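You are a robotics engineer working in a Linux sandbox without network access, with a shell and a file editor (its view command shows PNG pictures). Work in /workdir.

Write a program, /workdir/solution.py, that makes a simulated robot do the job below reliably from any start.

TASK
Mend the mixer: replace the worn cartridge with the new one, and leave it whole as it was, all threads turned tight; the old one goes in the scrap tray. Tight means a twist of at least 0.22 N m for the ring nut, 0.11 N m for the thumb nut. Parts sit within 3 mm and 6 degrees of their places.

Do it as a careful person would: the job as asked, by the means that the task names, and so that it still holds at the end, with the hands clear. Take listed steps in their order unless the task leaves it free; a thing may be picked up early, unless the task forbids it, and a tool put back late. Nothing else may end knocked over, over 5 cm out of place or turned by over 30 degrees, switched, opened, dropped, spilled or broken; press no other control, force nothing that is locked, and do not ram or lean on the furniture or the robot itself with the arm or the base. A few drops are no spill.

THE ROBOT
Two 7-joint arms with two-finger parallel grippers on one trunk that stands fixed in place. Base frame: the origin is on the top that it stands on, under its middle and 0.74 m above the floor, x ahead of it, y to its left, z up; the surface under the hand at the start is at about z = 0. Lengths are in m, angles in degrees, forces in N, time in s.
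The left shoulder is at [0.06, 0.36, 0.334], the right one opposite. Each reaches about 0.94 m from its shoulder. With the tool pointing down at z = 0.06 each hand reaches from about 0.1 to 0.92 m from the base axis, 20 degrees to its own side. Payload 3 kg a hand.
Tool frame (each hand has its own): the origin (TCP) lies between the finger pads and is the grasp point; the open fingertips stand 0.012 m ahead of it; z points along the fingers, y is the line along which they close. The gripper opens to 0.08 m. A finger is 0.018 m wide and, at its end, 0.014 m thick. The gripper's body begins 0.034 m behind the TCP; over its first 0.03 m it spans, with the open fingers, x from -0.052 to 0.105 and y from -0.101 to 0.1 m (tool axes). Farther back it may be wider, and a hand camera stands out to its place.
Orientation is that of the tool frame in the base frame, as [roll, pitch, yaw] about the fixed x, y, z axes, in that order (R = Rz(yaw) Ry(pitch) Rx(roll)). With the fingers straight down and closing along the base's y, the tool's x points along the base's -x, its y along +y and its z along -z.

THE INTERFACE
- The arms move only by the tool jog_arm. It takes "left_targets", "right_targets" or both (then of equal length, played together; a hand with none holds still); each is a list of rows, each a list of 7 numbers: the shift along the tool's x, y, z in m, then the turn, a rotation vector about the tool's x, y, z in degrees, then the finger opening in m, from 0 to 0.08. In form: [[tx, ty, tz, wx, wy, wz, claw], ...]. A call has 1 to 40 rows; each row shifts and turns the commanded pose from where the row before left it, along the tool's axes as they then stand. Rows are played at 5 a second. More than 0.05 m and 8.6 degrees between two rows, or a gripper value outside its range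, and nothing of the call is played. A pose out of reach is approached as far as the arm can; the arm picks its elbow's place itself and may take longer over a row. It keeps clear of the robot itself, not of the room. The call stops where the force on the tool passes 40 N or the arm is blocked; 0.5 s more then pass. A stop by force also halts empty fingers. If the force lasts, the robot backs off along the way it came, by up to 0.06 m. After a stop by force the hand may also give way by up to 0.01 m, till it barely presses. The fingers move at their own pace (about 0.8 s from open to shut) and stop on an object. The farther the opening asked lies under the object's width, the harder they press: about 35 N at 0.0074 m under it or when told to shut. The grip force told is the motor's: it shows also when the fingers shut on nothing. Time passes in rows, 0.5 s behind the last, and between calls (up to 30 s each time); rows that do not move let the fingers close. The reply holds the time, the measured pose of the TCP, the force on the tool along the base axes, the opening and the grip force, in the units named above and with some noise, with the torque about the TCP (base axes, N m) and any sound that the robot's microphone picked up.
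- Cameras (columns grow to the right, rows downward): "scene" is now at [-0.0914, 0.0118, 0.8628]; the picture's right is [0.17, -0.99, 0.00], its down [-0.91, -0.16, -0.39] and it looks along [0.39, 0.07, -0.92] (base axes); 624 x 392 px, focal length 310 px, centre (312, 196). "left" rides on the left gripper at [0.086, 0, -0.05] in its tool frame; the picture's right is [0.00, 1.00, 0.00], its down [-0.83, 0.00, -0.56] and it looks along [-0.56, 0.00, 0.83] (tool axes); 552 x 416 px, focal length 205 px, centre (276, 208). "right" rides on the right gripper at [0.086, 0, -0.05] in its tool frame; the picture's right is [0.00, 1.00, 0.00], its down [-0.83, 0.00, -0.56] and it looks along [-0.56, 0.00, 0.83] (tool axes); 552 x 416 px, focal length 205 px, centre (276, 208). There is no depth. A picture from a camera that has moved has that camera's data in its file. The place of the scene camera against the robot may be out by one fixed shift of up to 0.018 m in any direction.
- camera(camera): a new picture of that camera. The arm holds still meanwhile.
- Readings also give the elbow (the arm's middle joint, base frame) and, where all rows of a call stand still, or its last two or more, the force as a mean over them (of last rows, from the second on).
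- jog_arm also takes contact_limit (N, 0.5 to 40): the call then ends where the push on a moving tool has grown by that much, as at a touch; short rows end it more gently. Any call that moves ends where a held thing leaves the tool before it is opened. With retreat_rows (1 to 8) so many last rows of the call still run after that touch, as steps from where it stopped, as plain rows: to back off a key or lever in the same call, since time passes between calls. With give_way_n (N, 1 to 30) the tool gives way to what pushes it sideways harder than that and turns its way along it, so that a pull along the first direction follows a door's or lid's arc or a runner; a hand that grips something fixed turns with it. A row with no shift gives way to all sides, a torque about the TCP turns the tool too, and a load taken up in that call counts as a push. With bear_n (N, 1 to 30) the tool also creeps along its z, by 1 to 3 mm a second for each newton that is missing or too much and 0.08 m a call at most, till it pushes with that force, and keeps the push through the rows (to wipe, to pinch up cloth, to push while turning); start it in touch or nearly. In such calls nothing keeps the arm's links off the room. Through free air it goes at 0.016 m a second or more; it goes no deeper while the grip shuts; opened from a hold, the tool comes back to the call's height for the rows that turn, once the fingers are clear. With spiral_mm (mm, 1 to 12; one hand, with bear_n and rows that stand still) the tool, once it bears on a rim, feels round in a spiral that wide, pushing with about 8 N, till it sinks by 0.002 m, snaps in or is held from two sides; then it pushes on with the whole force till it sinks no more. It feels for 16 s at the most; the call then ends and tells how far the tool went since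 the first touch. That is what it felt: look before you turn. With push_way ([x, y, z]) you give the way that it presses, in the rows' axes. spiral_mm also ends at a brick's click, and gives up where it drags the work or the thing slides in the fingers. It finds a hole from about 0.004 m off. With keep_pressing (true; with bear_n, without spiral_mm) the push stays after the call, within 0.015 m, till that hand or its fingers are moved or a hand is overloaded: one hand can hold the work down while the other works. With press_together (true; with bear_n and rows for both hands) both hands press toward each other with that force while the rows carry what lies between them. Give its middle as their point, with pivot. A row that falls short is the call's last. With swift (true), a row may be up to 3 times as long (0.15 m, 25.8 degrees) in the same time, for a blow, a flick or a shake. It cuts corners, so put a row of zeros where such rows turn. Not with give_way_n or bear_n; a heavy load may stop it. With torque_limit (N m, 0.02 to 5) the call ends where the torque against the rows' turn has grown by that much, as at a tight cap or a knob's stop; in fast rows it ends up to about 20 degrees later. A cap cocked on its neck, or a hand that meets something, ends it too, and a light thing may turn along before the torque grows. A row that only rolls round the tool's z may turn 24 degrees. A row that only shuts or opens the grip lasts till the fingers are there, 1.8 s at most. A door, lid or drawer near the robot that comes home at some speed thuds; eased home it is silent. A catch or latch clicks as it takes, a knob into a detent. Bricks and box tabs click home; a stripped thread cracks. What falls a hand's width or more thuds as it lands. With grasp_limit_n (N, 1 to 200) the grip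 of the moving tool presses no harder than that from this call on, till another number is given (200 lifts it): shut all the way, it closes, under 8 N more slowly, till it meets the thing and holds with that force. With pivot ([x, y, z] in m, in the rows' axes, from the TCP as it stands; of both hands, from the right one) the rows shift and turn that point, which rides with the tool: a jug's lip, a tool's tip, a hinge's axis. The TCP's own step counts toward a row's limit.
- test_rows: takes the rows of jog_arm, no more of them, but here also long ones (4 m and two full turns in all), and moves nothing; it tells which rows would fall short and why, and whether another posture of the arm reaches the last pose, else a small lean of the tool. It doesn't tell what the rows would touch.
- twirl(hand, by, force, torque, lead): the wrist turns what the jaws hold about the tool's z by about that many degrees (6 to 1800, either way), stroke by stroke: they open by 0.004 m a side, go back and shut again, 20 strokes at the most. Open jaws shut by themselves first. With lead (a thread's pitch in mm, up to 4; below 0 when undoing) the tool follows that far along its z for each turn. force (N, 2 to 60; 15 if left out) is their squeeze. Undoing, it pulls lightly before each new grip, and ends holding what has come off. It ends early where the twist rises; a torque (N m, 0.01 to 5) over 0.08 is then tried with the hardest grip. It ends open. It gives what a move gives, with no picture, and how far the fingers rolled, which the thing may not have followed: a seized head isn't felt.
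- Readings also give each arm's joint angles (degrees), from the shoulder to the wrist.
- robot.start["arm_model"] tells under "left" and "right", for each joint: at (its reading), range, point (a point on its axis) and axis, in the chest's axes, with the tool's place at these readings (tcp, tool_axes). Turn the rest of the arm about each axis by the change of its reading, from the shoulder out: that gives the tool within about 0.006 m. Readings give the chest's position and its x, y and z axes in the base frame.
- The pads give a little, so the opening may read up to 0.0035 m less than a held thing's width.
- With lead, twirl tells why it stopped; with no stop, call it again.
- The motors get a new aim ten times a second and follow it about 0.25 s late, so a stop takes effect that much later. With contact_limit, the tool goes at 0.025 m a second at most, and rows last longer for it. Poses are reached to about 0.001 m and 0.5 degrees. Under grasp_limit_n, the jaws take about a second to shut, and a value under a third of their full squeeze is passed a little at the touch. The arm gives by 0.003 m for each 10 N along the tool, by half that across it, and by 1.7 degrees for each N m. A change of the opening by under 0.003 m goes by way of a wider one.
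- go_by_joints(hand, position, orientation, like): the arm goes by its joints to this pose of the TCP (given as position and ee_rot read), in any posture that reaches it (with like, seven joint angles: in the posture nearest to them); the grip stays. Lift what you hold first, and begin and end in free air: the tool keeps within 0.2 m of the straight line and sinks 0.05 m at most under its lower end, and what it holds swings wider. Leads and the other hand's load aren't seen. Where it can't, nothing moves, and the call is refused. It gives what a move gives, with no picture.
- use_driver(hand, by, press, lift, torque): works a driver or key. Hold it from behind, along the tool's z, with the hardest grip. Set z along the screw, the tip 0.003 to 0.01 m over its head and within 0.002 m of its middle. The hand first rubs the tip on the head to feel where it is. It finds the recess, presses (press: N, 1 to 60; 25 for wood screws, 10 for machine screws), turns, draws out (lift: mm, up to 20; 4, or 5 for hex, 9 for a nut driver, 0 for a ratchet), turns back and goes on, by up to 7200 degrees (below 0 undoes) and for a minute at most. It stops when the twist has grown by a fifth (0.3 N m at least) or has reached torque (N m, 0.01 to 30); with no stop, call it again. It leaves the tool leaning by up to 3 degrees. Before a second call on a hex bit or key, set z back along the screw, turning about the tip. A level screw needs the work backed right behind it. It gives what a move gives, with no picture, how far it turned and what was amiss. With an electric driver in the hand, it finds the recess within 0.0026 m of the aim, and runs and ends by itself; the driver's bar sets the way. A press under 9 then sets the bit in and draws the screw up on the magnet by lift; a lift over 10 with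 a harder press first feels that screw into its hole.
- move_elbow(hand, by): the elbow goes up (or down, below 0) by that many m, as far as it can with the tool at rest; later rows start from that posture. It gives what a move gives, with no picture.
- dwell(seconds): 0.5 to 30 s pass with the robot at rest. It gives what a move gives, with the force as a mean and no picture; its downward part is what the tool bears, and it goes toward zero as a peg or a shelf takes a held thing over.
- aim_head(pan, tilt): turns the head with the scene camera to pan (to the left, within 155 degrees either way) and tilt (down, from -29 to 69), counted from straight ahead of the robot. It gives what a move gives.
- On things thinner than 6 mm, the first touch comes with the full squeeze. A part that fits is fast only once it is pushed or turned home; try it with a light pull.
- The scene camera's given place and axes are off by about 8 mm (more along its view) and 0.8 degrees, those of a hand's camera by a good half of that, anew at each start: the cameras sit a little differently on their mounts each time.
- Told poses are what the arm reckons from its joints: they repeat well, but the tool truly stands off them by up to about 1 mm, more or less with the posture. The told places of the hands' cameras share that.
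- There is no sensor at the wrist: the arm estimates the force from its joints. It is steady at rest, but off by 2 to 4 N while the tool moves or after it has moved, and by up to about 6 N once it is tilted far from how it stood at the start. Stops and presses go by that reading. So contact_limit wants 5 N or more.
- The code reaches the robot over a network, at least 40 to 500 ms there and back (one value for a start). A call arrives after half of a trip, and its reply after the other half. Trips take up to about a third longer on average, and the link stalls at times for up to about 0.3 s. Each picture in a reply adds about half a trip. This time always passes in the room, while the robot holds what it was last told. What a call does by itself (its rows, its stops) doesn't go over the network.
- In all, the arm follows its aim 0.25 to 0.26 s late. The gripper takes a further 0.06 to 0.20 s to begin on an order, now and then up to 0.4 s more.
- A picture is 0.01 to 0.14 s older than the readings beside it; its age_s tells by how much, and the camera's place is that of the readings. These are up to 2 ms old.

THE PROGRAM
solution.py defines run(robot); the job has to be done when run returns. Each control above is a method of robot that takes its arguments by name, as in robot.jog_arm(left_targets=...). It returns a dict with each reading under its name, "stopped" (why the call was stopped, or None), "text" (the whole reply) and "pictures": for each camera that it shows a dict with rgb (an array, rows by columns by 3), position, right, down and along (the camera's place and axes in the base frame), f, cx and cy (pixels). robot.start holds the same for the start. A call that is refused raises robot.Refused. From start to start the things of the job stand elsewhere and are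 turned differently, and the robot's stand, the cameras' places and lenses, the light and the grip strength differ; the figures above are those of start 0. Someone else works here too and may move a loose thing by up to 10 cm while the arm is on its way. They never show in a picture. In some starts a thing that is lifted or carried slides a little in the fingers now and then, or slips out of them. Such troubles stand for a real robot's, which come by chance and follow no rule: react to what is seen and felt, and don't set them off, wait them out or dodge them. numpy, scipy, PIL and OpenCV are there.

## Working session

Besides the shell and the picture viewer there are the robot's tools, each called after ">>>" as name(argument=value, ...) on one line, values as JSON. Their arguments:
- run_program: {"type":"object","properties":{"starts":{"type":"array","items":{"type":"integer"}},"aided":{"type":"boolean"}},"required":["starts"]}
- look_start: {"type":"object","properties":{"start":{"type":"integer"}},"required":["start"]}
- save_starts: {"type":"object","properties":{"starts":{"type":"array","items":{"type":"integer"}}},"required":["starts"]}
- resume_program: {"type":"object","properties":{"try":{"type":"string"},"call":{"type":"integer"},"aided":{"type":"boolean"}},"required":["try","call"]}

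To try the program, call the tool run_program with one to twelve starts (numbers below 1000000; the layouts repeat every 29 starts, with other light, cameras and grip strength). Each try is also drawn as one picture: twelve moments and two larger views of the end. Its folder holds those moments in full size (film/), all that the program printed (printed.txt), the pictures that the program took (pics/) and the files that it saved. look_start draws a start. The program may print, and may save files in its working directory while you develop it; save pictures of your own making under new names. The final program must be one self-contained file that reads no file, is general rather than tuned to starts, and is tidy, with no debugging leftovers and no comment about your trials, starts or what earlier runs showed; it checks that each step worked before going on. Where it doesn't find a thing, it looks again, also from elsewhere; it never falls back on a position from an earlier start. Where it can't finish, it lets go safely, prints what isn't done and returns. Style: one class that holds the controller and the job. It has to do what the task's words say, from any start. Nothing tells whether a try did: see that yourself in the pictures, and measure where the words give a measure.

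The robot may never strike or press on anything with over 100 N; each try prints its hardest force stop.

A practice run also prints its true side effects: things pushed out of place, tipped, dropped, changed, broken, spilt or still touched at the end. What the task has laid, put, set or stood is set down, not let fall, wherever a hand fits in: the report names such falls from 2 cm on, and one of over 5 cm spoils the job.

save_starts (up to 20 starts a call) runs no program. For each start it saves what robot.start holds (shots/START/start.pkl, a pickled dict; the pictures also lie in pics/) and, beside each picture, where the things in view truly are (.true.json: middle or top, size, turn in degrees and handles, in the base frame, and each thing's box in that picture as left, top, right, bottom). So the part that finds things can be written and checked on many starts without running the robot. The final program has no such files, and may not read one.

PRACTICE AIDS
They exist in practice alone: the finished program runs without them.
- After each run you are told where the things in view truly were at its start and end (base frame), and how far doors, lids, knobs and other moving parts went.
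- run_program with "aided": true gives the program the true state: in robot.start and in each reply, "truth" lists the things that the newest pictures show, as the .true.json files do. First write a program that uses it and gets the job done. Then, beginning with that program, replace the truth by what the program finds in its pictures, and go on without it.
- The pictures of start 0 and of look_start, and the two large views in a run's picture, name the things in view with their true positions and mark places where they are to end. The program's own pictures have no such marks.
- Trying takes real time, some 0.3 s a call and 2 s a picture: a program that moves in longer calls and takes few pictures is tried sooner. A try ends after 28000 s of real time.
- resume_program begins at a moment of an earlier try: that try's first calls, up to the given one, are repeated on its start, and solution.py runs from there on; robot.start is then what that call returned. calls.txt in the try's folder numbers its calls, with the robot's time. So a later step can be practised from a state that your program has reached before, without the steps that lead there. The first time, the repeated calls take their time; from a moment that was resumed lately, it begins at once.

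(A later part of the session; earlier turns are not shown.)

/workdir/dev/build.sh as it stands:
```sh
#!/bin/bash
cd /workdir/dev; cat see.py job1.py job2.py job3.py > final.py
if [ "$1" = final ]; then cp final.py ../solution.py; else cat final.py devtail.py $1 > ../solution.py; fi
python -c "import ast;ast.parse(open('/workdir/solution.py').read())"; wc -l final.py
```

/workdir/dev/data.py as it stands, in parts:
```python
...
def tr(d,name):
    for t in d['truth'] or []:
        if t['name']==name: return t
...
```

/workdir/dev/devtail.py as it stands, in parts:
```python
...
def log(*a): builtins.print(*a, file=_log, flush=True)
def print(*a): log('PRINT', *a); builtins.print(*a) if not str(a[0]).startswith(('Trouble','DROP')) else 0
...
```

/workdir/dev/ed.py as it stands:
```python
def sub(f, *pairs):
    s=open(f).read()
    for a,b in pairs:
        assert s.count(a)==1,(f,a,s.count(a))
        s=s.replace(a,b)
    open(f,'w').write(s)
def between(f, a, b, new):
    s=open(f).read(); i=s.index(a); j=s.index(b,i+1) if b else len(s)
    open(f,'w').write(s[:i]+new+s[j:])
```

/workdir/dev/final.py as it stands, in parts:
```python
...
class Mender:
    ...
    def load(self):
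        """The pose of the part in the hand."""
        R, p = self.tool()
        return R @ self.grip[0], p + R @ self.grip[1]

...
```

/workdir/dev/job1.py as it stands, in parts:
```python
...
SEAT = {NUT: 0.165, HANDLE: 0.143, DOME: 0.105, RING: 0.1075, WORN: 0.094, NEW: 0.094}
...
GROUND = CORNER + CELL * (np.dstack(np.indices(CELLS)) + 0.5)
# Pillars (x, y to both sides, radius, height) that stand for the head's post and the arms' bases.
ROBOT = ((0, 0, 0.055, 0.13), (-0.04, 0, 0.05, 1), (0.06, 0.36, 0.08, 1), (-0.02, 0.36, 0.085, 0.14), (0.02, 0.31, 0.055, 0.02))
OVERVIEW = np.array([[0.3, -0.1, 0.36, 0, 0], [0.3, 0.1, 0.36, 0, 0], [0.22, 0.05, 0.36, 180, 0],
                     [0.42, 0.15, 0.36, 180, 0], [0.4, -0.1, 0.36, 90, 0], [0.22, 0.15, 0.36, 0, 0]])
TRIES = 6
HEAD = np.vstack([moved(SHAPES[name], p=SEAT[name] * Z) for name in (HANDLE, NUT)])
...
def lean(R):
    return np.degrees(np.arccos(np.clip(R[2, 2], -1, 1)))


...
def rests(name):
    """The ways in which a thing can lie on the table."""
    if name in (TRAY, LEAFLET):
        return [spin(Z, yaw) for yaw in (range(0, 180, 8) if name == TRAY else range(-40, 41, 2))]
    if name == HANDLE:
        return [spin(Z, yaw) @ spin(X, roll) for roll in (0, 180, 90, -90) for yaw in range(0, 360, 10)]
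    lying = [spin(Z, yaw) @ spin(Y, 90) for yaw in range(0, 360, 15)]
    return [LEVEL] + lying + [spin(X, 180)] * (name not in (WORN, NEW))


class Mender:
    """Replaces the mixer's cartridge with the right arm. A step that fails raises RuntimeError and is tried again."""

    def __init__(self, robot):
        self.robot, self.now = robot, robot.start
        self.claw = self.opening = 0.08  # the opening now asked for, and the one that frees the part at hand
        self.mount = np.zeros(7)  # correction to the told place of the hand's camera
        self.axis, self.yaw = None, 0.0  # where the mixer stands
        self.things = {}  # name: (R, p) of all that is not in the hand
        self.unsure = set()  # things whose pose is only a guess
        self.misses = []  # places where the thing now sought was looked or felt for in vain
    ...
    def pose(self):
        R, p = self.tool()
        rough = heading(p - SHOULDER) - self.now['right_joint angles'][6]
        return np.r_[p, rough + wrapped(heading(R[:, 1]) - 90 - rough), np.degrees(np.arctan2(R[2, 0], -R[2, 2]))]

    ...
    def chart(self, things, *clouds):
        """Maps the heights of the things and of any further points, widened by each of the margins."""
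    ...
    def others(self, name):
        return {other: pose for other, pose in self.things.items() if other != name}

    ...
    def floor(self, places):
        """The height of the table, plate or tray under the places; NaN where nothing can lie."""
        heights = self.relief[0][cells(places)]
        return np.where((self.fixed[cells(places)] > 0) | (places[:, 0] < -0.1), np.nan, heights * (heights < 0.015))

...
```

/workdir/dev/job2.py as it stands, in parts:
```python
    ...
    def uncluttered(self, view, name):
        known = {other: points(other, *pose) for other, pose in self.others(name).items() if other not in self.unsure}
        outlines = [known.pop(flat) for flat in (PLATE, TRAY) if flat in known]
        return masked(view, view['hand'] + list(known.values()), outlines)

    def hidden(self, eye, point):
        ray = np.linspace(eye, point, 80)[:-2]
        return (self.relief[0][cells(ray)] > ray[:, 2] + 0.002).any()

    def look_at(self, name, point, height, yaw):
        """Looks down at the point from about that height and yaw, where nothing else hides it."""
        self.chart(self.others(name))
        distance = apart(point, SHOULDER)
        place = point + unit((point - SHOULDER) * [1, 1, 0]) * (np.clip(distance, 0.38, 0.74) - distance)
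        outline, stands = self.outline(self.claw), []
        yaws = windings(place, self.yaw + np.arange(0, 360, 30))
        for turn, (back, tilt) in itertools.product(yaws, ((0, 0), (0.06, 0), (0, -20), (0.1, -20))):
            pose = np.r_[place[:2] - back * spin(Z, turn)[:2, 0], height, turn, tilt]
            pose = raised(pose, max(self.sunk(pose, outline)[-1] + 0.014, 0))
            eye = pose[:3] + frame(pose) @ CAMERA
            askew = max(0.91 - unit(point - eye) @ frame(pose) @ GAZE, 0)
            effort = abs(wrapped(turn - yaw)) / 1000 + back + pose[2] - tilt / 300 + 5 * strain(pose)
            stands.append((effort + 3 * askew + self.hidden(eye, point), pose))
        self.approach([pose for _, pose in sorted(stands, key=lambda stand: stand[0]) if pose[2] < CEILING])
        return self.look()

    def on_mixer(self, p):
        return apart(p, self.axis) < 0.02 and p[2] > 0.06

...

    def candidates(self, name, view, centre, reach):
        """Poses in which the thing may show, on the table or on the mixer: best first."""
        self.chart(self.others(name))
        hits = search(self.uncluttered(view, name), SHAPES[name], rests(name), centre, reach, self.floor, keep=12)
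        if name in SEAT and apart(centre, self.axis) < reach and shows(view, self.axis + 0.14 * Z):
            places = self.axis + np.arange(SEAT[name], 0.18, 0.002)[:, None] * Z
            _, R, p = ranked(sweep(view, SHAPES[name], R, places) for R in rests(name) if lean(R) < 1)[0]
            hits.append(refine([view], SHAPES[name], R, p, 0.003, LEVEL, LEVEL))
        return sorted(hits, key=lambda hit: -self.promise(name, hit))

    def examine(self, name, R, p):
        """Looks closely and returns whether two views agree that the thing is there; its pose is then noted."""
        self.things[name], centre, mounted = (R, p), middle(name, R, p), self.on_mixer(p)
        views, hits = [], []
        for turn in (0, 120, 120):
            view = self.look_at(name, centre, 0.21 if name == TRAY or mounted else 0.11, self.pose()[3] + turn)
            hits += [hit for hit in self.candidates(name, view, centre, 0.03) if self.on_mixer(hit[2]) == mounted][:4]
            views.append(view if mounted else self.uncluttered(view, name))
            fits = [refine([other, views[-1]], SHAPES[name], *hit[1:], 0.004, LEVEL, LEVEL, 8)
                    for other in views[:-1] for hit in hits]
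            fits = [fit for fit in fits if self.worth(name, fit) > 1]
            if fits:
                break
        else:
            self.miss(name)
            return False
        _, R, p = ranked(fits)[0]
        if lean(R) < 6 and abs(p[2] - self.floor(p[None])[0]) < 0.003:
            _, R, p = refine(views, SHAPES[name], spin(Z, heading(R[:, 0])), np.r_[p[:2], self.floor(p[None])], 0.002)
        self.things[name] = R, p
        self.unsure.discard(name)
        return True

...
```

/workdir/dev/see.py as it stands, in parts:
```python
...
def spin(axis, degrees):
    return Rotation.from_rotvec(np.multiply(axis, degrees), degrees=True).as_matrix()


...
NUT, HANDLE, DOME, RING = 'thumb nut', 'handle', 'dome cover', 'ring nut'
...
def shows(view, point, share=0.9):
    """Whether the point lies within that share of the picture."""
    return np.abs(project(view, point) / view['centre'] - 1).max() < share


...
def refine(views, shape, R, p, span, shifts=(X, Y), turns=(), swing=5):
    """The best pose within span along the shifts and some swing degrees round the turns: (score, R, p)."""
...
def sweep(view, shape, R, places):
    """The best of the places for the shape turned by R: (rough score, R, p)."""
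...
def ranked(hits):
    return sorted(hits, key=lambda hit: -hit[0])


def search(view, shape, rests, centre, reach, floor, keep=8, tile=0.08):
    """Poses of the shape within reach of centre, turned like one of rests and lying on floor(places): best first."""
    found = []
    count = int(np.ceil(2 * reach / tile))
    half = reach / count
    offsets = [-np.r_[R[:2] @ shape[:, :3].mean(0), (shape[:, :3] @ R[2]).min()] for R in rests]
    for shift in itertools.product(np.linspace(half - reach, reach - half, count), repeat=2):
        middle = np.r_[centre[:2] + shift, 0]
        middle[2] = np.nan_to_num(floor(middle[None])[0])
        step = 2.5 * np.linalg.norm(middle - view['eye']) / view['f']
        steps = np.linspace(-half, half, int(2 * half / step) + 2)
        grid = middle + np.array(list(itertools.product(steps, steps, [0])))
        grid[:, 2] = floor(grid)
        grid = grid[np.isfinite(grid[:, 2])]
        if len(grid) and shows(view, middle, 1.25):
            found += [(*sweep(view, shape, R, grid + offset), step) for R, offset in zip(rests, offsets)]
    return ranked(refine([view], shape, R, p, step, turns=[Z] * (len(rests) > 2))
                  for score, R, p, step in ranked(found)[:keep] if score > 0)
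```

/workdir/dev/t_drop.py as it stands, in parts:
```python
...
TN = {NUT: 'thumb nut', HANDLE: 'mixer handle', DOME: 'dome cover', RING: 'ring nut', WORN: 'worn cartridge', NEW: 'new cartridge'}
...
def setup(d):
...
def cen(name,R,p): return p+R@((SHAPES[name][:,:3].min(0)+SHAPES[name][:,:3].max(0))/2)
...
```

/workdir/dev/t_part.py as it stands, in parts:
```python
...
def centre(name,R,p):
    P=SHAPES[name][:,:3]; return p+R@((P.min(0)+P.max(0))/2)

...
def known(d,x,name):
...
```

View /workdir/pics/m1.png

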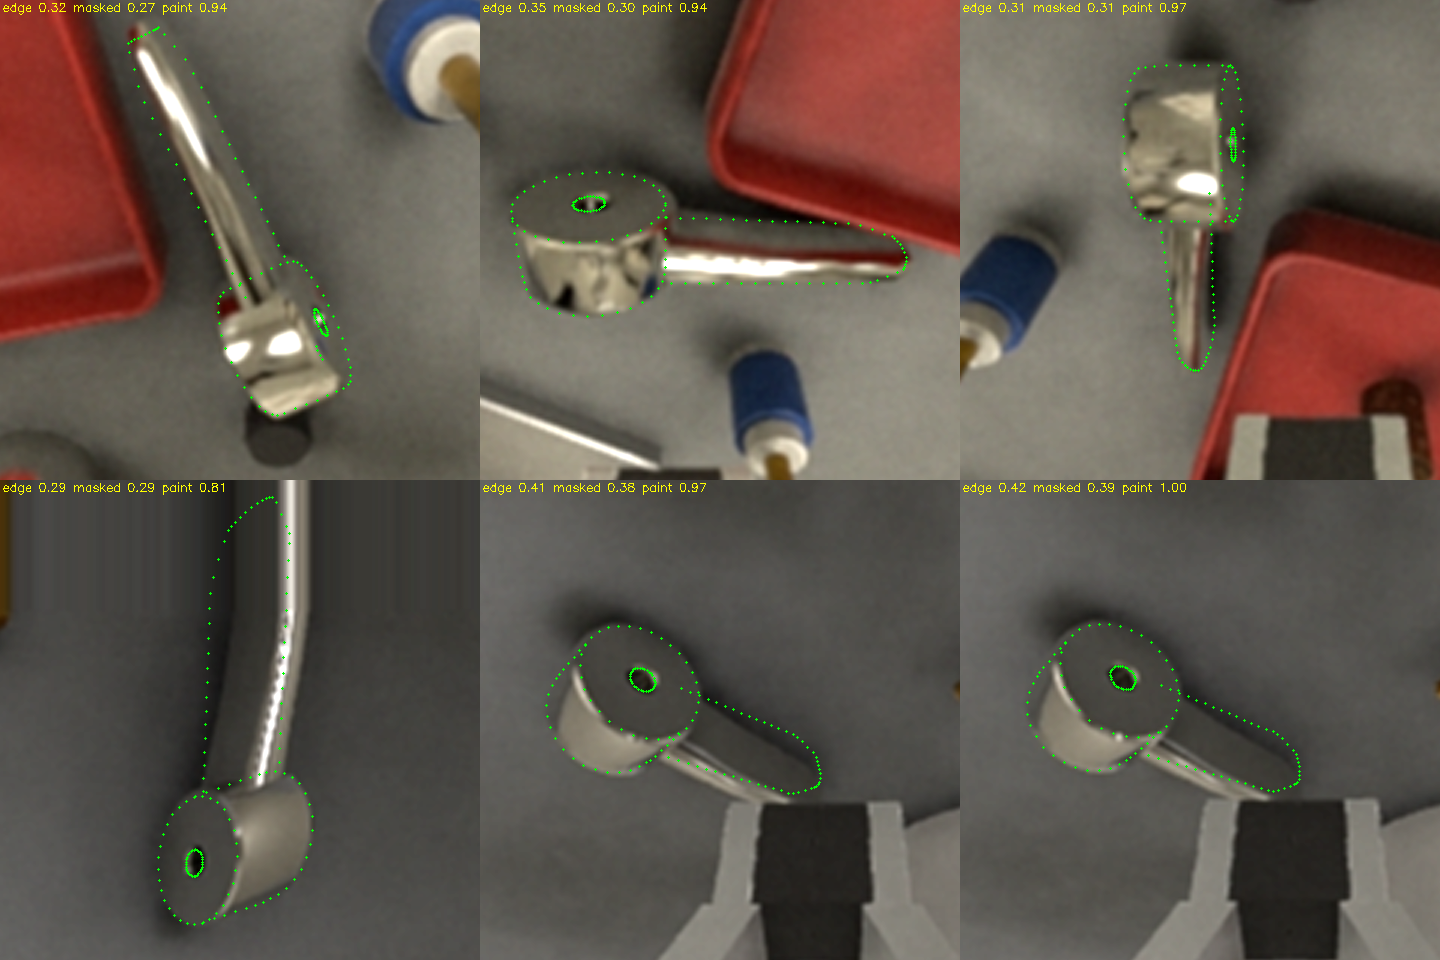

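```bash
cd /workdir/dev; python - <<'EOF'
from ed import *
between('see.py','    offsets = [-np.r_[R[:2] @ shape','    return ranked(refine([view], shape, R, p, step','''    clouds = [shape[:, :3] @ R.T for R in rests]
    feet = [cloud[cloud[:, 2] < cloud[:, 2].min() + 0.0005].mean(0) for cloud in clouds]
    for shift in itertools.product(np.linspace(half - reach, reach - half, count), repeat=2):
        middle = np.r_[centre[:2] + shift, 0]
        middle[2] = np.nan_to_num(floor(middle[None])[0])
        step = 2.5 * np.linalg.norm(middle - view['eye']) / view['f']
        steps = np.linspace(-half, half, int(2 * half / step) + 2)
        grid = middle * [1, 1, 0] + np.array(list(itertools.product(steps, steps, [0])))
        grid = grid[np.isfinite(floor(grid))]
        for R, cloud, foot in zip(rests, clouds, feet) if len(grid) and shows(view, middle, 1.25) else ():
            places = grid - cloud.mean(0)
            places[:, 2] = np.nan_to_num(floor(places + foot)) - foot[2]
            found.append((*sweep(view, shape, R, places), step))
''')
sub('job1.py',("""    if name == HANDLE:
        return [spin(Z, yaw) @ spin(X, roll) for roll in (0, 180, 90, -90) for yaw in range(0, 360, 10)]
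""","""    if name == HANDLE:
        sides = [LEVEL, spin(X, 180), spin(Y, -6) @ spin(X, 90), spin(Y, -6) @ spin(X, -90)]
        return [spin(Z, yaw) @ side for side in sides for yaw in range(0, 360, 10)]
"""),
("""

class Mender:""",'''

def leanings(name):
    """The ways in which a part can lie with one side up on another thing."""
    return [R @ spin(axis, angle) for R in rests(name) for axis in (X, Y) for angle in (-20, 20) if abs(R[2] @ axis) < 0.5]


class Mender:'''),
("""# Pillars (x, y to both sides, radius, height) that stand for the head's post and the arms' bases.
ROBOT = ((0, 0, 0.055, 0.13), (-0.04, 0, 0.05, 1), (0.06, 0.36, 0.08, 1), (-0.02, 0.36, 0.085, 0.14), (0.02, 0.31, 0.055, 0.02))
""","""# Pillars (x, y to both sides, radius, height) that stand for the head's post and the arms' bases.
ROBOT = ((0, 0, 0.055, 0.13), (-0.04, 0, 0.05, 1), (0.06, 0.36, 0.08, 1), (-0.02, 0.36, 0.085, 0.14), (0.02, 0.31, 0.055, 0.02))
PILLARS = [np.array([radius * spin(Z, angle)[:, 0] + [x, side * y, z] for angle in range(0, 360, 20)
                     for z in np.linspace(0, min(height, 0.3), 8)]) for x, y, radius, height in ROBOT for side in (-1, 1)]
"""))
sub('job2.py',("view['hand'] + list(known.values()), outlines)","view['hand'] + PILLARS + list(known.values()), outlines)"),
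("""    def look_at(self, name, point, height, yaw):
        \"\"\"Looks down at the point from about that height and yaw, where nothing else hides it.\"\"\"""",
"""    def look_at(self, name, point, height, yaw, earlier=()):
        \"\"\"Looks down at the point from about that height and yaw, where nothing hides it, unlike the earlier views.\"\"\""""),
("""            stands.append((effort + 3 * askew + self.hidden(eye, point), pose))""",
"""            again = any(np.linalg.norm(view['eye'] - eye) < 0.05 for view in earlier)
            stands.append((effort + 3 * askew + self.hidden(eye, point) + again, pose))"""),
("""    def candidates(self, name, view, centre, reach):""","""    def candidates(self, name, view, centre, reach, ways=rests):"""),
("SHAPES[name], rests(name), centre, reach, self.floor, keep=12)","SHAPES[name], ways(name), centre, reach, self.floor, keep=12)"),
("""self.pose()[3] + turn)
            hits += [hit for hit in self.candidates(name, view, centre, 0.03) if self.on_mixer(hit[2]) == mounted][:4]
""","""self.pose()[3] + turn, views)
            for ways in (rests, leanings)[:1 + (name in SEAT)]:
                found = self.candidates(name, view, centre, 0.03, ways)
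                hits += [hit for hit in found if self.on_mixer(hit[2]) == mounted][:3]
"""))
EOF
./build.sh; cat > t_exam.py <<'EOF'
from t_drop import *
import re, time
def episodes(run):
    out=[]
    for f in sorted(glob.glob(f'/workdir/runs/{run}/log.txt')):
        cur=None; seen=[]
        for l in open(f):
            m=re.match(r' *examine (.*?) lean',l)
            if m: cur=[m.group(1),[]]
            m=re.match(r' *picture (\d+)',l)
            if m and cur: cur[1].append(glob.glob(f'{os.path.dirname(f)}/v{int(m.group(1)):03d}_*')[0])
            if cur and '= examine' in l:
                key=(cur[0],np.array(re.search(r'ERR \[(.*?)\]',l).group(1).split(),float) if 'ERR' in l else np.zeros(3))
                if len(cur[1])>1 and cur[0] in TN and sum(k[0]==key[0] and np.linalg.norm(k[1]-key[1])<15 for k in seen)<(3 if np.linalg.norm(key[1])<15 else 1): out.append((*cur,'True' in l)); seen.append(key)
                cur=None
    return out
def one(e):
    name,fs,old=e; ds=[load(f) for f in fs]; j,_=setup(ds[0]); views=[setup(d)[1] for d in ds]; t=[tr(d,TN[name]) for d in ds if tr(d,TN[name])]
    R,p=j.things[name]; c0=cen(name,R,p); pos=bool(t) and np.linalg.norm(c0-t[0]['centre'])<0.035
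    it=iter(views+[None]); best=[]
    def look_at(*a):
        v=next(it)
        if v is None: raise StopIteration
        j.chart(j.others(name)); return v
    j.look_at=look_at; r0=F.refine
    def ref(vs,*a,**k):
        r=r0(vs,*a,**k)
        if len(vs)>1: best.append(r)
        return r
    F.refine=ref; w=j.worth; j.worth=lambda n,h: w(n,h) if sys._getframe(1).f_code.co_name=='promise' else 0
    t0=time.time()
    try: j.examine(name,R,p)
    except StopIteration: pass
    F.refine=r0
    s,R,p=ranked(best)[0] if best else (0,R,p)
    return dict(name=name,f=fs[0][14:].split('_exam')[0],pos=pos,old=old,score=s,worth=w(name,(s,R,p)),lean=lean(R),tilt=t[0]['tilt'] if t else -1,err=(cen(name,R,p)-t[0]['centre'])*1000 if t else np.zeros(3),at=cen(name,R,p),n=len(views),cpu=time.time()-t0)
if __name__=='__main__':
    E=episodes(sys.argv[1]); print(len(E))
    with Pool(2) as P: out=P.map(one,E,1)
    pickle.dump(out,open('/workdir/dev/exam.pkl','wb'))
EOF
cat > t_exam2.py <<'EOF'
import pickle,numpy as np
np.set_printoptions(precision=3,suppress=True)
out=pickle.load(open('exam.pkl','rb'))
for name in sorted({o['name'] for o in out}):
    O=[o for o in out if o['name']==name]; good=[o for o in O if o['pos'] and np.linalg.norm(o['err'])<5 and abs(o['lean']-o['tilt'])<10]
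    print('==',name,'good',np.sort([o['score'] for o in good]).round(2),'cpu %.1f'%np.mean([o['cpu'] for o in O]))
    for o in O:
        if o['pos'] and not any(o is g for g in good): print('   BAD',o['f'],'%.2f'%o['score'],o['err'].round(),o['tilt'],round(o['lean']),o['at'],o['old'])
    N=sorted([o for o in O if not o['pos']],key=lambda o:-o['score'])
    print('   neg',len(N),[(o['f'][2:],round(o['score'],2),o['at'].round(2).tolist(),round(np.linalg.norm(o['err']))) for o in N[:6]])
EOF
time python t_exam.py '03[89]_*'; python t_exam2.py | sed 's/np.float64//g'
```

```text
1161 final.py
185
Still running in the background as job /tmp/bash_jobs.1000/1ce9f0b473a2 (pid 9192).
```

```bash
cat /tmp/bash_jobs.1000/1ce9f0b473a2/stdout | cut -c1-220 | tail -80; cat /tmp/bash_jobs.1000/1ce9f0b473a2/stderr | tail
```

```text
1161 final.py
185
== dome cover good [0.35 0.47 0.47 0.49 0.49 0.5  0.5  0.53] cpu 3.4
   neg 11 [('9_start5/v039', (0.29), [0.42, 0.18, 0.02], 73), ('9_start5/v068', (0.27), [-0.02, 0.22, 0.02], 466), ('9_start5/v051', (0.24), [0.42, 0.19, 0.03], 73), ('9_start5/v055', (0.22), [-0.04, 0.09, 0.01], 482), (
== handle good [0.36 0.44 0.45 0.46 0.46 0.49 0.5  0.52 0.55] cpu 10.3
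   BAD 038_start38/v025 0.44 [27. -7.  9.] 178 53 [0.19  0.371 0.02 ] True
   BAD 038_start38/v050 0.44 [13. -2. -4.] 178 153 [0.176 0.376 0.007] True
   BAD 038_start38/v056 0.42 [13. -3. -2.] 178 151 [0.176 0.375 0.009] True
   BAD 039_start15/v134 0.39 [-1.  3. -6.] 90 92 [0.23  0.404 0.011] True
   BAD 039_start5/v093 0.30 [-2.  1. -2.] 27 168 [0.327 0.131 0.017] False
   neg 73 [('9_start5/v170', (0.52), [-0.06, -0.18, 0.01], 499), ('8_start38/v108', (0.46), [0.72, -0.27, 0.01], 852), ('8_start38/v099', (0.46), [0.73, -0.09, 0.01], 733), ('9_start0/v083', (0.44), [0.74, -0.24, 0.01], 
== new cartridge good [0.2  0.32 0.39 0.44 0.45 0.47 0.48 0.49 0.5  0.51 0.51 0.52] cpu 3.7
   neg 1 [('9_start15/v073', (0.05), [0.37, 0.23, 0.13], 206)]
== ring nut good [0.46 0.48 0.48 0.49 0.5  0.5  0.55 0.57] cpu 2.1
   neg 0 []
== thumb nut good [0.39 0.48 0.7  0.78] cpu 3.7
   BAD 039_start12/v334 0.77 [ -9.   9. -10.] 90 96 [0.069 0.611 0.003] True
   BAD 039_start12/v341 0.75 [-8.  8. -9.] 90 97 [0.07  0.61  0.004] True
   BAD 039_start12/v414 0.76 [-6.  4. -6.] 90 56 [0.072 0.606 0.007] True
   neg 30 [('9_start0/v210', (0.4), [0.03, -0.6, 0.01], 669), ('9_start0/v207', (0.38), [0.06, -0.6, 0.01], 664), ('9_start12/v392', (0.35), [0.17, -0.56, 0.01], 1164), ('9_start0/v242', (0.34), [0.68, -0.62, 0.02], 753)
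== worn cartridge good [0.23 0.23 0.27 0.28 0.29 0.29 0.3  0.31 0.31 0.32 0.34 0.37 0.37 0.38
 0.39 0.43 0.43 0.44 0.45] cpu 4.5
   neg 2 [('9_start3/v024', (0.1), [0.32, 0.18, 0.13], 155), ('9_start12/v080', (0.08), [0.37, 0.18, 0.13], 176)]

real	11m19.493s
user	22m20.310s
sys	0m4.785s
```

```bash
cd /workdir/dev; wc -l see.py job1.py job2.py job3.py; cat see.py
```

```text
  246 see.py
  292 job1.py
  207 job2.py
  416 job3.py
 1161 total
import itertools

import cv2
import numpy as np
from scipy.optimize import least_squares
from scipy.spatial import cKDTree
from scipy.spatial.transform import Rotation

X, Y, Z = LEVEL = np.eye(3)

# A shape is an array of small pieces: point, tangent, the normals of the faces on both sides, kind.
# A piece is an edge (SMOOTH shows only against the background, SHARP always) or a patch of paint.
HIDDEN, SMOOTH, SHARP, HOLE, PLAIN, DARK, RED, BLUE, BRASS, RUST, WHITE, DULL, CHROME = range(-1, 12)
PAINTS = {  # bounds on log brightness, log red/green and log blue/green, less the picture's median
    DARK: ([-9, -0.15, -0.15], [-0.3, 0.12, 0.15]),
    RED: ([-9, 0.4, -0.25], [9, 9, 9]),
    BLUE: ([-9, -9, 0.12], [9, -0.02, 9]),
    BRASS: ([-9, 0.05, -9], [9, 9, -0.38]),
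    RUST: ([-9, 0.07, -0.45], [9, 0.6, -0.1]),
    WHITE: ([0.1, -0.15, -0.2], [9, 0.15, 0.15]),
    DULL: ([-9, -9, -9], [0.2, 9, 9]),
    CHROME: ([-0.9, -0.15, -0.25], [9, 0.45, 0.15]),
}


def unit(vectors):
    return vectors / (np.linalg.norm(vectors, axis=-1, keepdims=True) + 1e-12)


def spin(axis, degrees):
    return Rotation.from_rotvec(np.multiply(axis, degrees), degrees=True).as_matrix()


def solid(profile, aspect=1.0, power=2, n=32, pitch=4):
    """The shape that a profile sweeps; its rows are (radius, height, edge, paint above) in mm."""
    rows = [profile[0]]
    for a, b in zip(profile, profile[1:]):
        k = int(np.hypot(b[0] - a[0], b[1] - a[1]) / pitch) + 1
        rows += [(*q, HIDDEN, a[3]) for q in np.linspace(a[:2], b[:2], k + 1)[1:-1]] + [b]
    r, z, edge, paint = np.array(rows, float).T
    t = np.arange(n) * 2 * np.pi / n
    outline = np.c_[np.cos(t), np.sin(t)]
    outline *= [1, aspect] / np.linalg.norm(outline, power, axis=1)[:, None]
    v = np.dstack([r[:, None, None] * outline, np.tile(z[:, None], n)]) / 1000
    w = np.roll(v, -1, 1)
    face = unit(np.cross(w[1:] - v[:-1], v[1:] - w[:-1]))
    groups = [((v + w)[1:-1] / 2, (w - v)[1:-1], face[:-1], face[1:], edge[1:-1]),
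              ((v[1:] + v[:-1]) / 2, v[1:] - v[:-1], face, np.roll(face, 1, 1),
               np.where(np.diff(z) > 0, SMOOTH, HIDDEN)),
              (((v + w)[1:] + (v + w)[:-1]) / 4, 0 * face, face, face, paint[:-1])]
    return np.vstack([np.dstack([*g[:4], np.tile(g[4][:, None], n)])[g[4] != HIDDEN].reshape(-1, 13) for g in groups])


def moved(shape, R=LEVEL, p=(0, 0, 0)):
    out = np.c_[(shape[:, :12].reshape(-1, 3) @ R.T).reshape(-1, 12), shape[:, 12]]
    out[:, :3] += p
    return out


def cartridge(body, plastic):
    return solid([(0, 0, HIDDEN, plastic), (12.3, 0, SHARP, plastic), (12.3, 5.4, SHARP, body), (12.3, 32.1, SHARP, body),
                  (9.3, 32.1, HIDDEN, plastic), (9.3, 40.8, SHARP, PLAIN), (3.7, 40.8, HIDDEN, BRASS),
                  (3.7, 68.6, SMOOTH, BRASS), (2.8, 78.6, SMOOTH, PLAIN), (0, 78.6, HIDDEN, PLAIN)], n=24)


def blade(width, thickness, length, height, slope):
    """The lever or the spout: a flat bar that rises along -x."""
    r = thickness / 2
    bar = solid([(r, 19, HIDDEN, CHROME), (0.93 * r, 0.88 * length, SMOOTH, CHROME), (0.55 * r, length, SMOOTH, PLAIN),
                 (0, length, HIDDEN, PLAIN)], width / thickness, 3, n=24)
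    return moved(bar, spin(Y, slope - 90), height / 1000 * Z)


def card(x, y, edge, paint):
    return solid([(0, 0, HIDDEN, PLAIN), (x, 0, min(edge, SMOOTH), PLAIN), (x, 1, edge, paint), (0, 1, HIDDEN, PLAIN)],
                 y / x, 60, 128, x / 7.5)


def dot(y, paint):
    return moved(solid([(4, 22.1, HIDDEN, PLAIN), (2.9, 22.1, HOLE, paint), (0, 22.1, HIDDEN, PLAIN)], n=12), p=y * Y)


NUT, HANDLE, DOME, RING = 'thumb nut', 'handle', 'dome cover', 'ring nut'
WORN, NEW, TRAY, LEAFLET = 'worn cartridge', 'new cartridge', 'scrap tray', 'leaflet'
PLATE, BODY, SPOUT = 'plate', 'body', 'spout'
SHAPES = {
    NUT: solid([(0, 0, HIDDEN, BRASS), (3.8, 0, HOLE, DARK), (12, 0, SMOOTH, DARK), (12.3, 12.1, SMOOTH, DARK),
                (10.3, 16.2, SMOOTH, DARK), (0, 16.2, HIDDEN, PLAIN)]),
    HANDLE: np.vstack([
        solid([(0, 0, HIDDEN, PLAIN), (4.2, 0, SHARP, CHROME), (20, 0, SHARP, CHROME), (20, 17.5, SMOOTH, CHROME),
               (19.5, 22.1, SMOOTH, CHROME), (4.2, 22.1, SHARP, PLAIN), (0, 22.1, HIDDEN, PLAIN)]),
        dot(0.0152, RED), dot(-0.0152, BLUE), blade(24.9, 12.2, 88, 13.6, 5)]),
    DOME: solid([(0, 1.2, HIDDEN, PLAIN), (21.2, 1.2, HOLE, CHROME), (24.2, 0, SHARP, CHROME), (23.7, 27.3, SMOOTH, CHROME),
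                 (22.1, 31, SMOOTH, CHROME), (14.8, 34.7, SMOOTH, CHROME), (10.6, 35.2, HOLE, PLAIN), (0, 35.2, HIDDEN, PLAIN)]),
    RING: solid([(0, 1.2, HIDDEN, PLAIN), (16.4, 1.2, HOLE, BRASS), (20.2, 0, SHARP, BRASS), (20.3, 23.7, SMOOTH, BRASS),
                 (19.9, 24.2, SHARP, BRASS), (9.5, 24.2, HOLE, PLAIN), (0, 24.2, HIDDEN, PLAIN)]),
    WORN: cartridge(RUST, RUST),
    NEW: cartridge(BLUE, PLAIN),
    PLATE: solid([(0, 0, HIDDEN, PLAIN), (54.6, 0, SMOOTH, PLAIN), (54.6, 12.3, SHARP, PLAIN), (0, 12.3, HIDDEN, PLAIN)],
                 1.28, 60, n=96),
    BODY: solid([(27, 12, HIDDEN, PLAIN), (23, 22, HIDDEN, PLAIN), (23, 105, HIDDEN, PLAIN), (16, 105, HIDDEN, PLAIN),
                 (16, 117, HIDDEN, PLAIN), (0, 117, HIDDEN, PLAIN)]),
    SPOUT: blade(32, 12, 123, 70.3, 8),
    TRAY: solid([(0, 0, HIDDEN, PLAIN), (61, 0, SMOOTH, RED), (64.3, 28.5, SMOOTH, RED), (60, 28.5, HIDDEN, RED),
                 (58, 4, HIDDEN, RED), (0, 4, HIDDEN, PLAIN)], 1.155, 16, n=64, pitch=12),
    LEAFLET: np.vstack([moved(card(151, 210, SHARP, WHITE), spin(Y, -62.3), [-0.0225, 0, 0.136]),
                        moved(card(12, 190, HIDDEN, DULL), p=-0.125 * X)]),  # with a strip of bare table before it
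}


def analyse(picture):
    """The picture with its maps: direction and strength of edges (sharp and blurred), and each paint."""
    rgb = picture['rgb'].astype(np.float32)
    root = cv2.GaussianBlur(2 * np.sqrt(rgb / np.median(rgb) + 0.02), (0, 0), 0.8)
    gx, gy = (cv2.Sobel(root, -1, *d, scale=1 / 8) for d in ((1, 0), (0, 1)))
    xx, yy, xy = (gx * gx).mean(2), (gy * gy).mean(2), (gx * gy).mean(2)
    edges = np.dstack([xx - yy, 2 * xy]) / (cv2.dilate(xx + yy, np.ones((3, 3))) + 0.02 ** 2)[..., None]
    log = np.log(cv2.GaussianBlur(rgb, (0, 0), 0.7) + 10)
    colour = np.dstack([log.mean(2), log[..., 0] - log[..., 1], log[..., 2] - log[..., 1]])
    colour -= np.median(colour[::4, ::4], (0, 1))
    paints = {paint: np.clip(np.minimum(colour - low, high - colour).min(2) / 0.1 + 0.5, 0, 1).astype(np.float32)
              for paint, (low, high) in PAINTS.items()}
    paints[CHROME] = np.maximum(paints[CHROME], paints[RED] / 2)  # it mirrors the tray
    return {'edges': edges, 'blurred': cv2.GaussianBlur(edges, (0, 0), 1.5), 'paints': paints,
            'eye': np.array(picture['position']), 'axes': np.array([picture[k] for k in ('right', 'down', 'along')]).T,
            'f': picture['f'], 'centre': np.array([picture['cx'], picture['cy']])}


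def remounted(view, mount):
    """The view with its camera shifted, turned and zoomed by the seven numbers of mount."""
    return {**view, 'eye': view['eye'] + view['axes'] @ mount[:3], 'f': view['f'] * (1 + mount[6]),
            'axes': view['axes'] @ Rotation.from_rotvec(mount[3:6]).as_matrix()}


def project(view, points):
    q = (points - view['eye']) @ view['axes']
    return q[..., :2] / np.maximum(q[..., 2:], 0.005) * view['f'] + view['centre']


def shows(view, point, share=0.9):
    """Whether the point lies within that share of the picture."""
    return np.abs(project(view, point) / view['centre'] - 1).max() < share


def sample(image, pixels):
    return cv2.remap(image, pixels.astype(np.float32), None, cv2.INTER_LINEAR)


def facing(view, shape, R, p):
    """The edges and the patches of a shape that show from the camera, turned by R."""
    ray = unit((view['eye'] - p) @ R - shape[:, :3])
    a, b = (np.einsum('ij,ij->i', shape[:, i:i + 3], ray) for i in (6, 9))
    kind = shape[:, 12]
    edges = np.where(kind == HOLE, a > 0.25, (a * b < 0) | (a > 0) & (kind == SHARP))
    return moved(shape[edges], R), moved(shape[(a > 0) & (kind > PLAIN)], R)


def edge_fit(view, edges, places, layer='edges', sectors=6):
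    """How well the picture's edges run along the shape's on all its sides, for each place."""
    a, b = (project(view, places.mean(0) + edges[:, :3] + half * edges[:, 3:6]) for half in (-0.5, 0.5))
    tx, ty = unit(b - a).T
    m = sample(view[layer], project(view, places[:, None] + edges[:, :3]))
    along = np.maximum(m[..., 0] * (ty * ty - tx * tx) - m[..., 1] * 2 * tx * ty, -0.1)
    weight = np.linalg.norm(b - a, axis=1) * np.where(edges[:, 12] == HOLE, 2, 1) + 1e-9
    order = np.argsort(np.arctan2(*(a - a.mean(0)).T))
    share = weight[order] * sectors / weight.sum()
    members = (np.cumsum(share) - share / 2).astype(int)[:, None] == np.arange(sectors)
    sides = along[:, order] @ (members * share[:, None])
    return np.sqrt(np.maximum(sides, 0) + 0.02).mean(1) ** 2 - 0.02


def paint_fit(view, patches, places):
    """The share of the shape's patches that show their paint, for each place."""
    patches = patches[::len(patches) // 40 + 1 | 1]
    pixels = project(view, places[:, None] + patches[:, :3])
    hits = [sample(view['paints'][paint], pixels[:, patches[:, 12] == paint]) for paint in np.unique(patches[:, 12])]
    return np.hstack(hits).mean(1) if hits else np.ones(len(places))


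def refine(views, shape, R, p, span, shifts=(X, Y), turns=(), swing=5):
    """The best pose within span along the shifts and some swing degrees round the turns: (score, R, p)."""
    middle = shape[:, :3].mean(0)
    pixel = min(np.linalg.norm(p + R @ middle - view['eye']) / view['f'] for view in views)
    count = int(np.clip(span / pixel, 3, 30))
    for _ in range(7):
        steps = np.linspace(-span, span, 2 * count + 1)
        grid = np.array(list(itertools.product(steps, repeat=len(shifts)))) @ np.array(shifts)
        turned = [R] + [spin(axis, angle) @ R for axis in turns for angle in (-swing, swing)]
        poses = [(T, p + (R - T) @ middle) for T in turned]
        fits = [sum(edge_fit(view, facing(view, shape, T, q)[0], q + grid) for view in views) for T, q in poses]
        best = int(np.argmax([fit.max() for fit in fits]))
        R, p = poses[best][0], poses[best][1] + grid[fits[best].argmax()]
        span, count, swing = 0.6 * min(span, 3.3 * pixel), 2, 0.6 * swing
    paint = np.mean([paint_fit(view, facing(view, shape, R, p)[1], p[None]) for view in views])
    return fits[best].max() / len(views) * paint, R, p


def masked(view, solids, outlines):
    """The view without the edges of known things: all within the hull of solids, the hull alone of outlines."""
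    keep = np.ones(view['edges'].shape[:2], np.uint8)
    for number, points in enumerate(solids + outlines):
        points = points[(points - view['eye']) @ view['axes'][:, 2] > 0.02]
        if len(points):
            hull = cv2.convexHull(project(view, points).round().astype(np.int32))
            cv2.polylines(keep, [hull], True, 0, 5)
            if number < len(solids):
                cv2.fillConvexPoly(keep, hull, 0)
    edges = view['edges'] * keep[..., None]
    return {**view, 'edges': edges, 'blurred': cv2.GaussianBlur(edges, (0, 0), 1.5)}


def sweep(view, shape, R, places):
    """The best of the places for the shape turned by R: (rough score, R, p)."""
    edges, patches = facing(view, shape, R, places[len(places) // 2])
    paint = paint_fit(view, patches, places)
    likely = paint > 0.3
    if not likely.any():
        return 0, R, places[0]
    fit = edge_fit(view, edges[::len(edges) // 100 + 1], places[likely], 'blurred') * paint[likely]
    return fit.max(), R, places[likely][fit.argmax()]


def ranked(hits):
    return sorted(hits, key=lambda hit: -hit[0])


def search(view, shape, rests, centre, reach, floor, keep=8, tile=0.08):
    """Poses of the shape within reach of centre, turned like one of rests and lying on floor(places): best first."""
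    found = []
    count = int(np.ceil(2 * reach / tile))
    half = reach / count
    clouds = [shape[:, :3] @ R.T for R in rests]
    feet = [cloud[cloud[:, 2] < cloud[:, 2].min() + 0.0005].mean(0) for cloud in clouds]
    for shift in itertools.product(np.linspace(half - reach, reach - half, count), repeat=2):
        middle = np.r_[centre[:2] + shift, 0]
        middle[2] = np.nan_to_num(floor(middle[None])[0])
        step = 2.5 * np.linalg.norm(middle - view['eye']) / view['f']
        steps = np.linspace(-half, half, int(2 * half / step) + 2)
        grid = middle * [1, 1, 0] + np.array(list(itertools.product(steps, steps, [0])))
        grid = grid[np.isfinite(floor(grid))]
        for R, cloud, foot in zip(rests, clouds, feet) if len(grid) and shows(view, middle, 1.25) else ():
            places = grid - cloud.mean(0)
            places[:, 2] = np.nan_to_num(floor(places + foot)) - foot[2]
            found.append((*sweep(view, shape, R, places), step))
    return ranked(refine([view], shape, R, p, step, turns=[Z] * (len(rests) > 2))
                  for score, R, p, step in ranked(found)[:keep] if score > 0)
```

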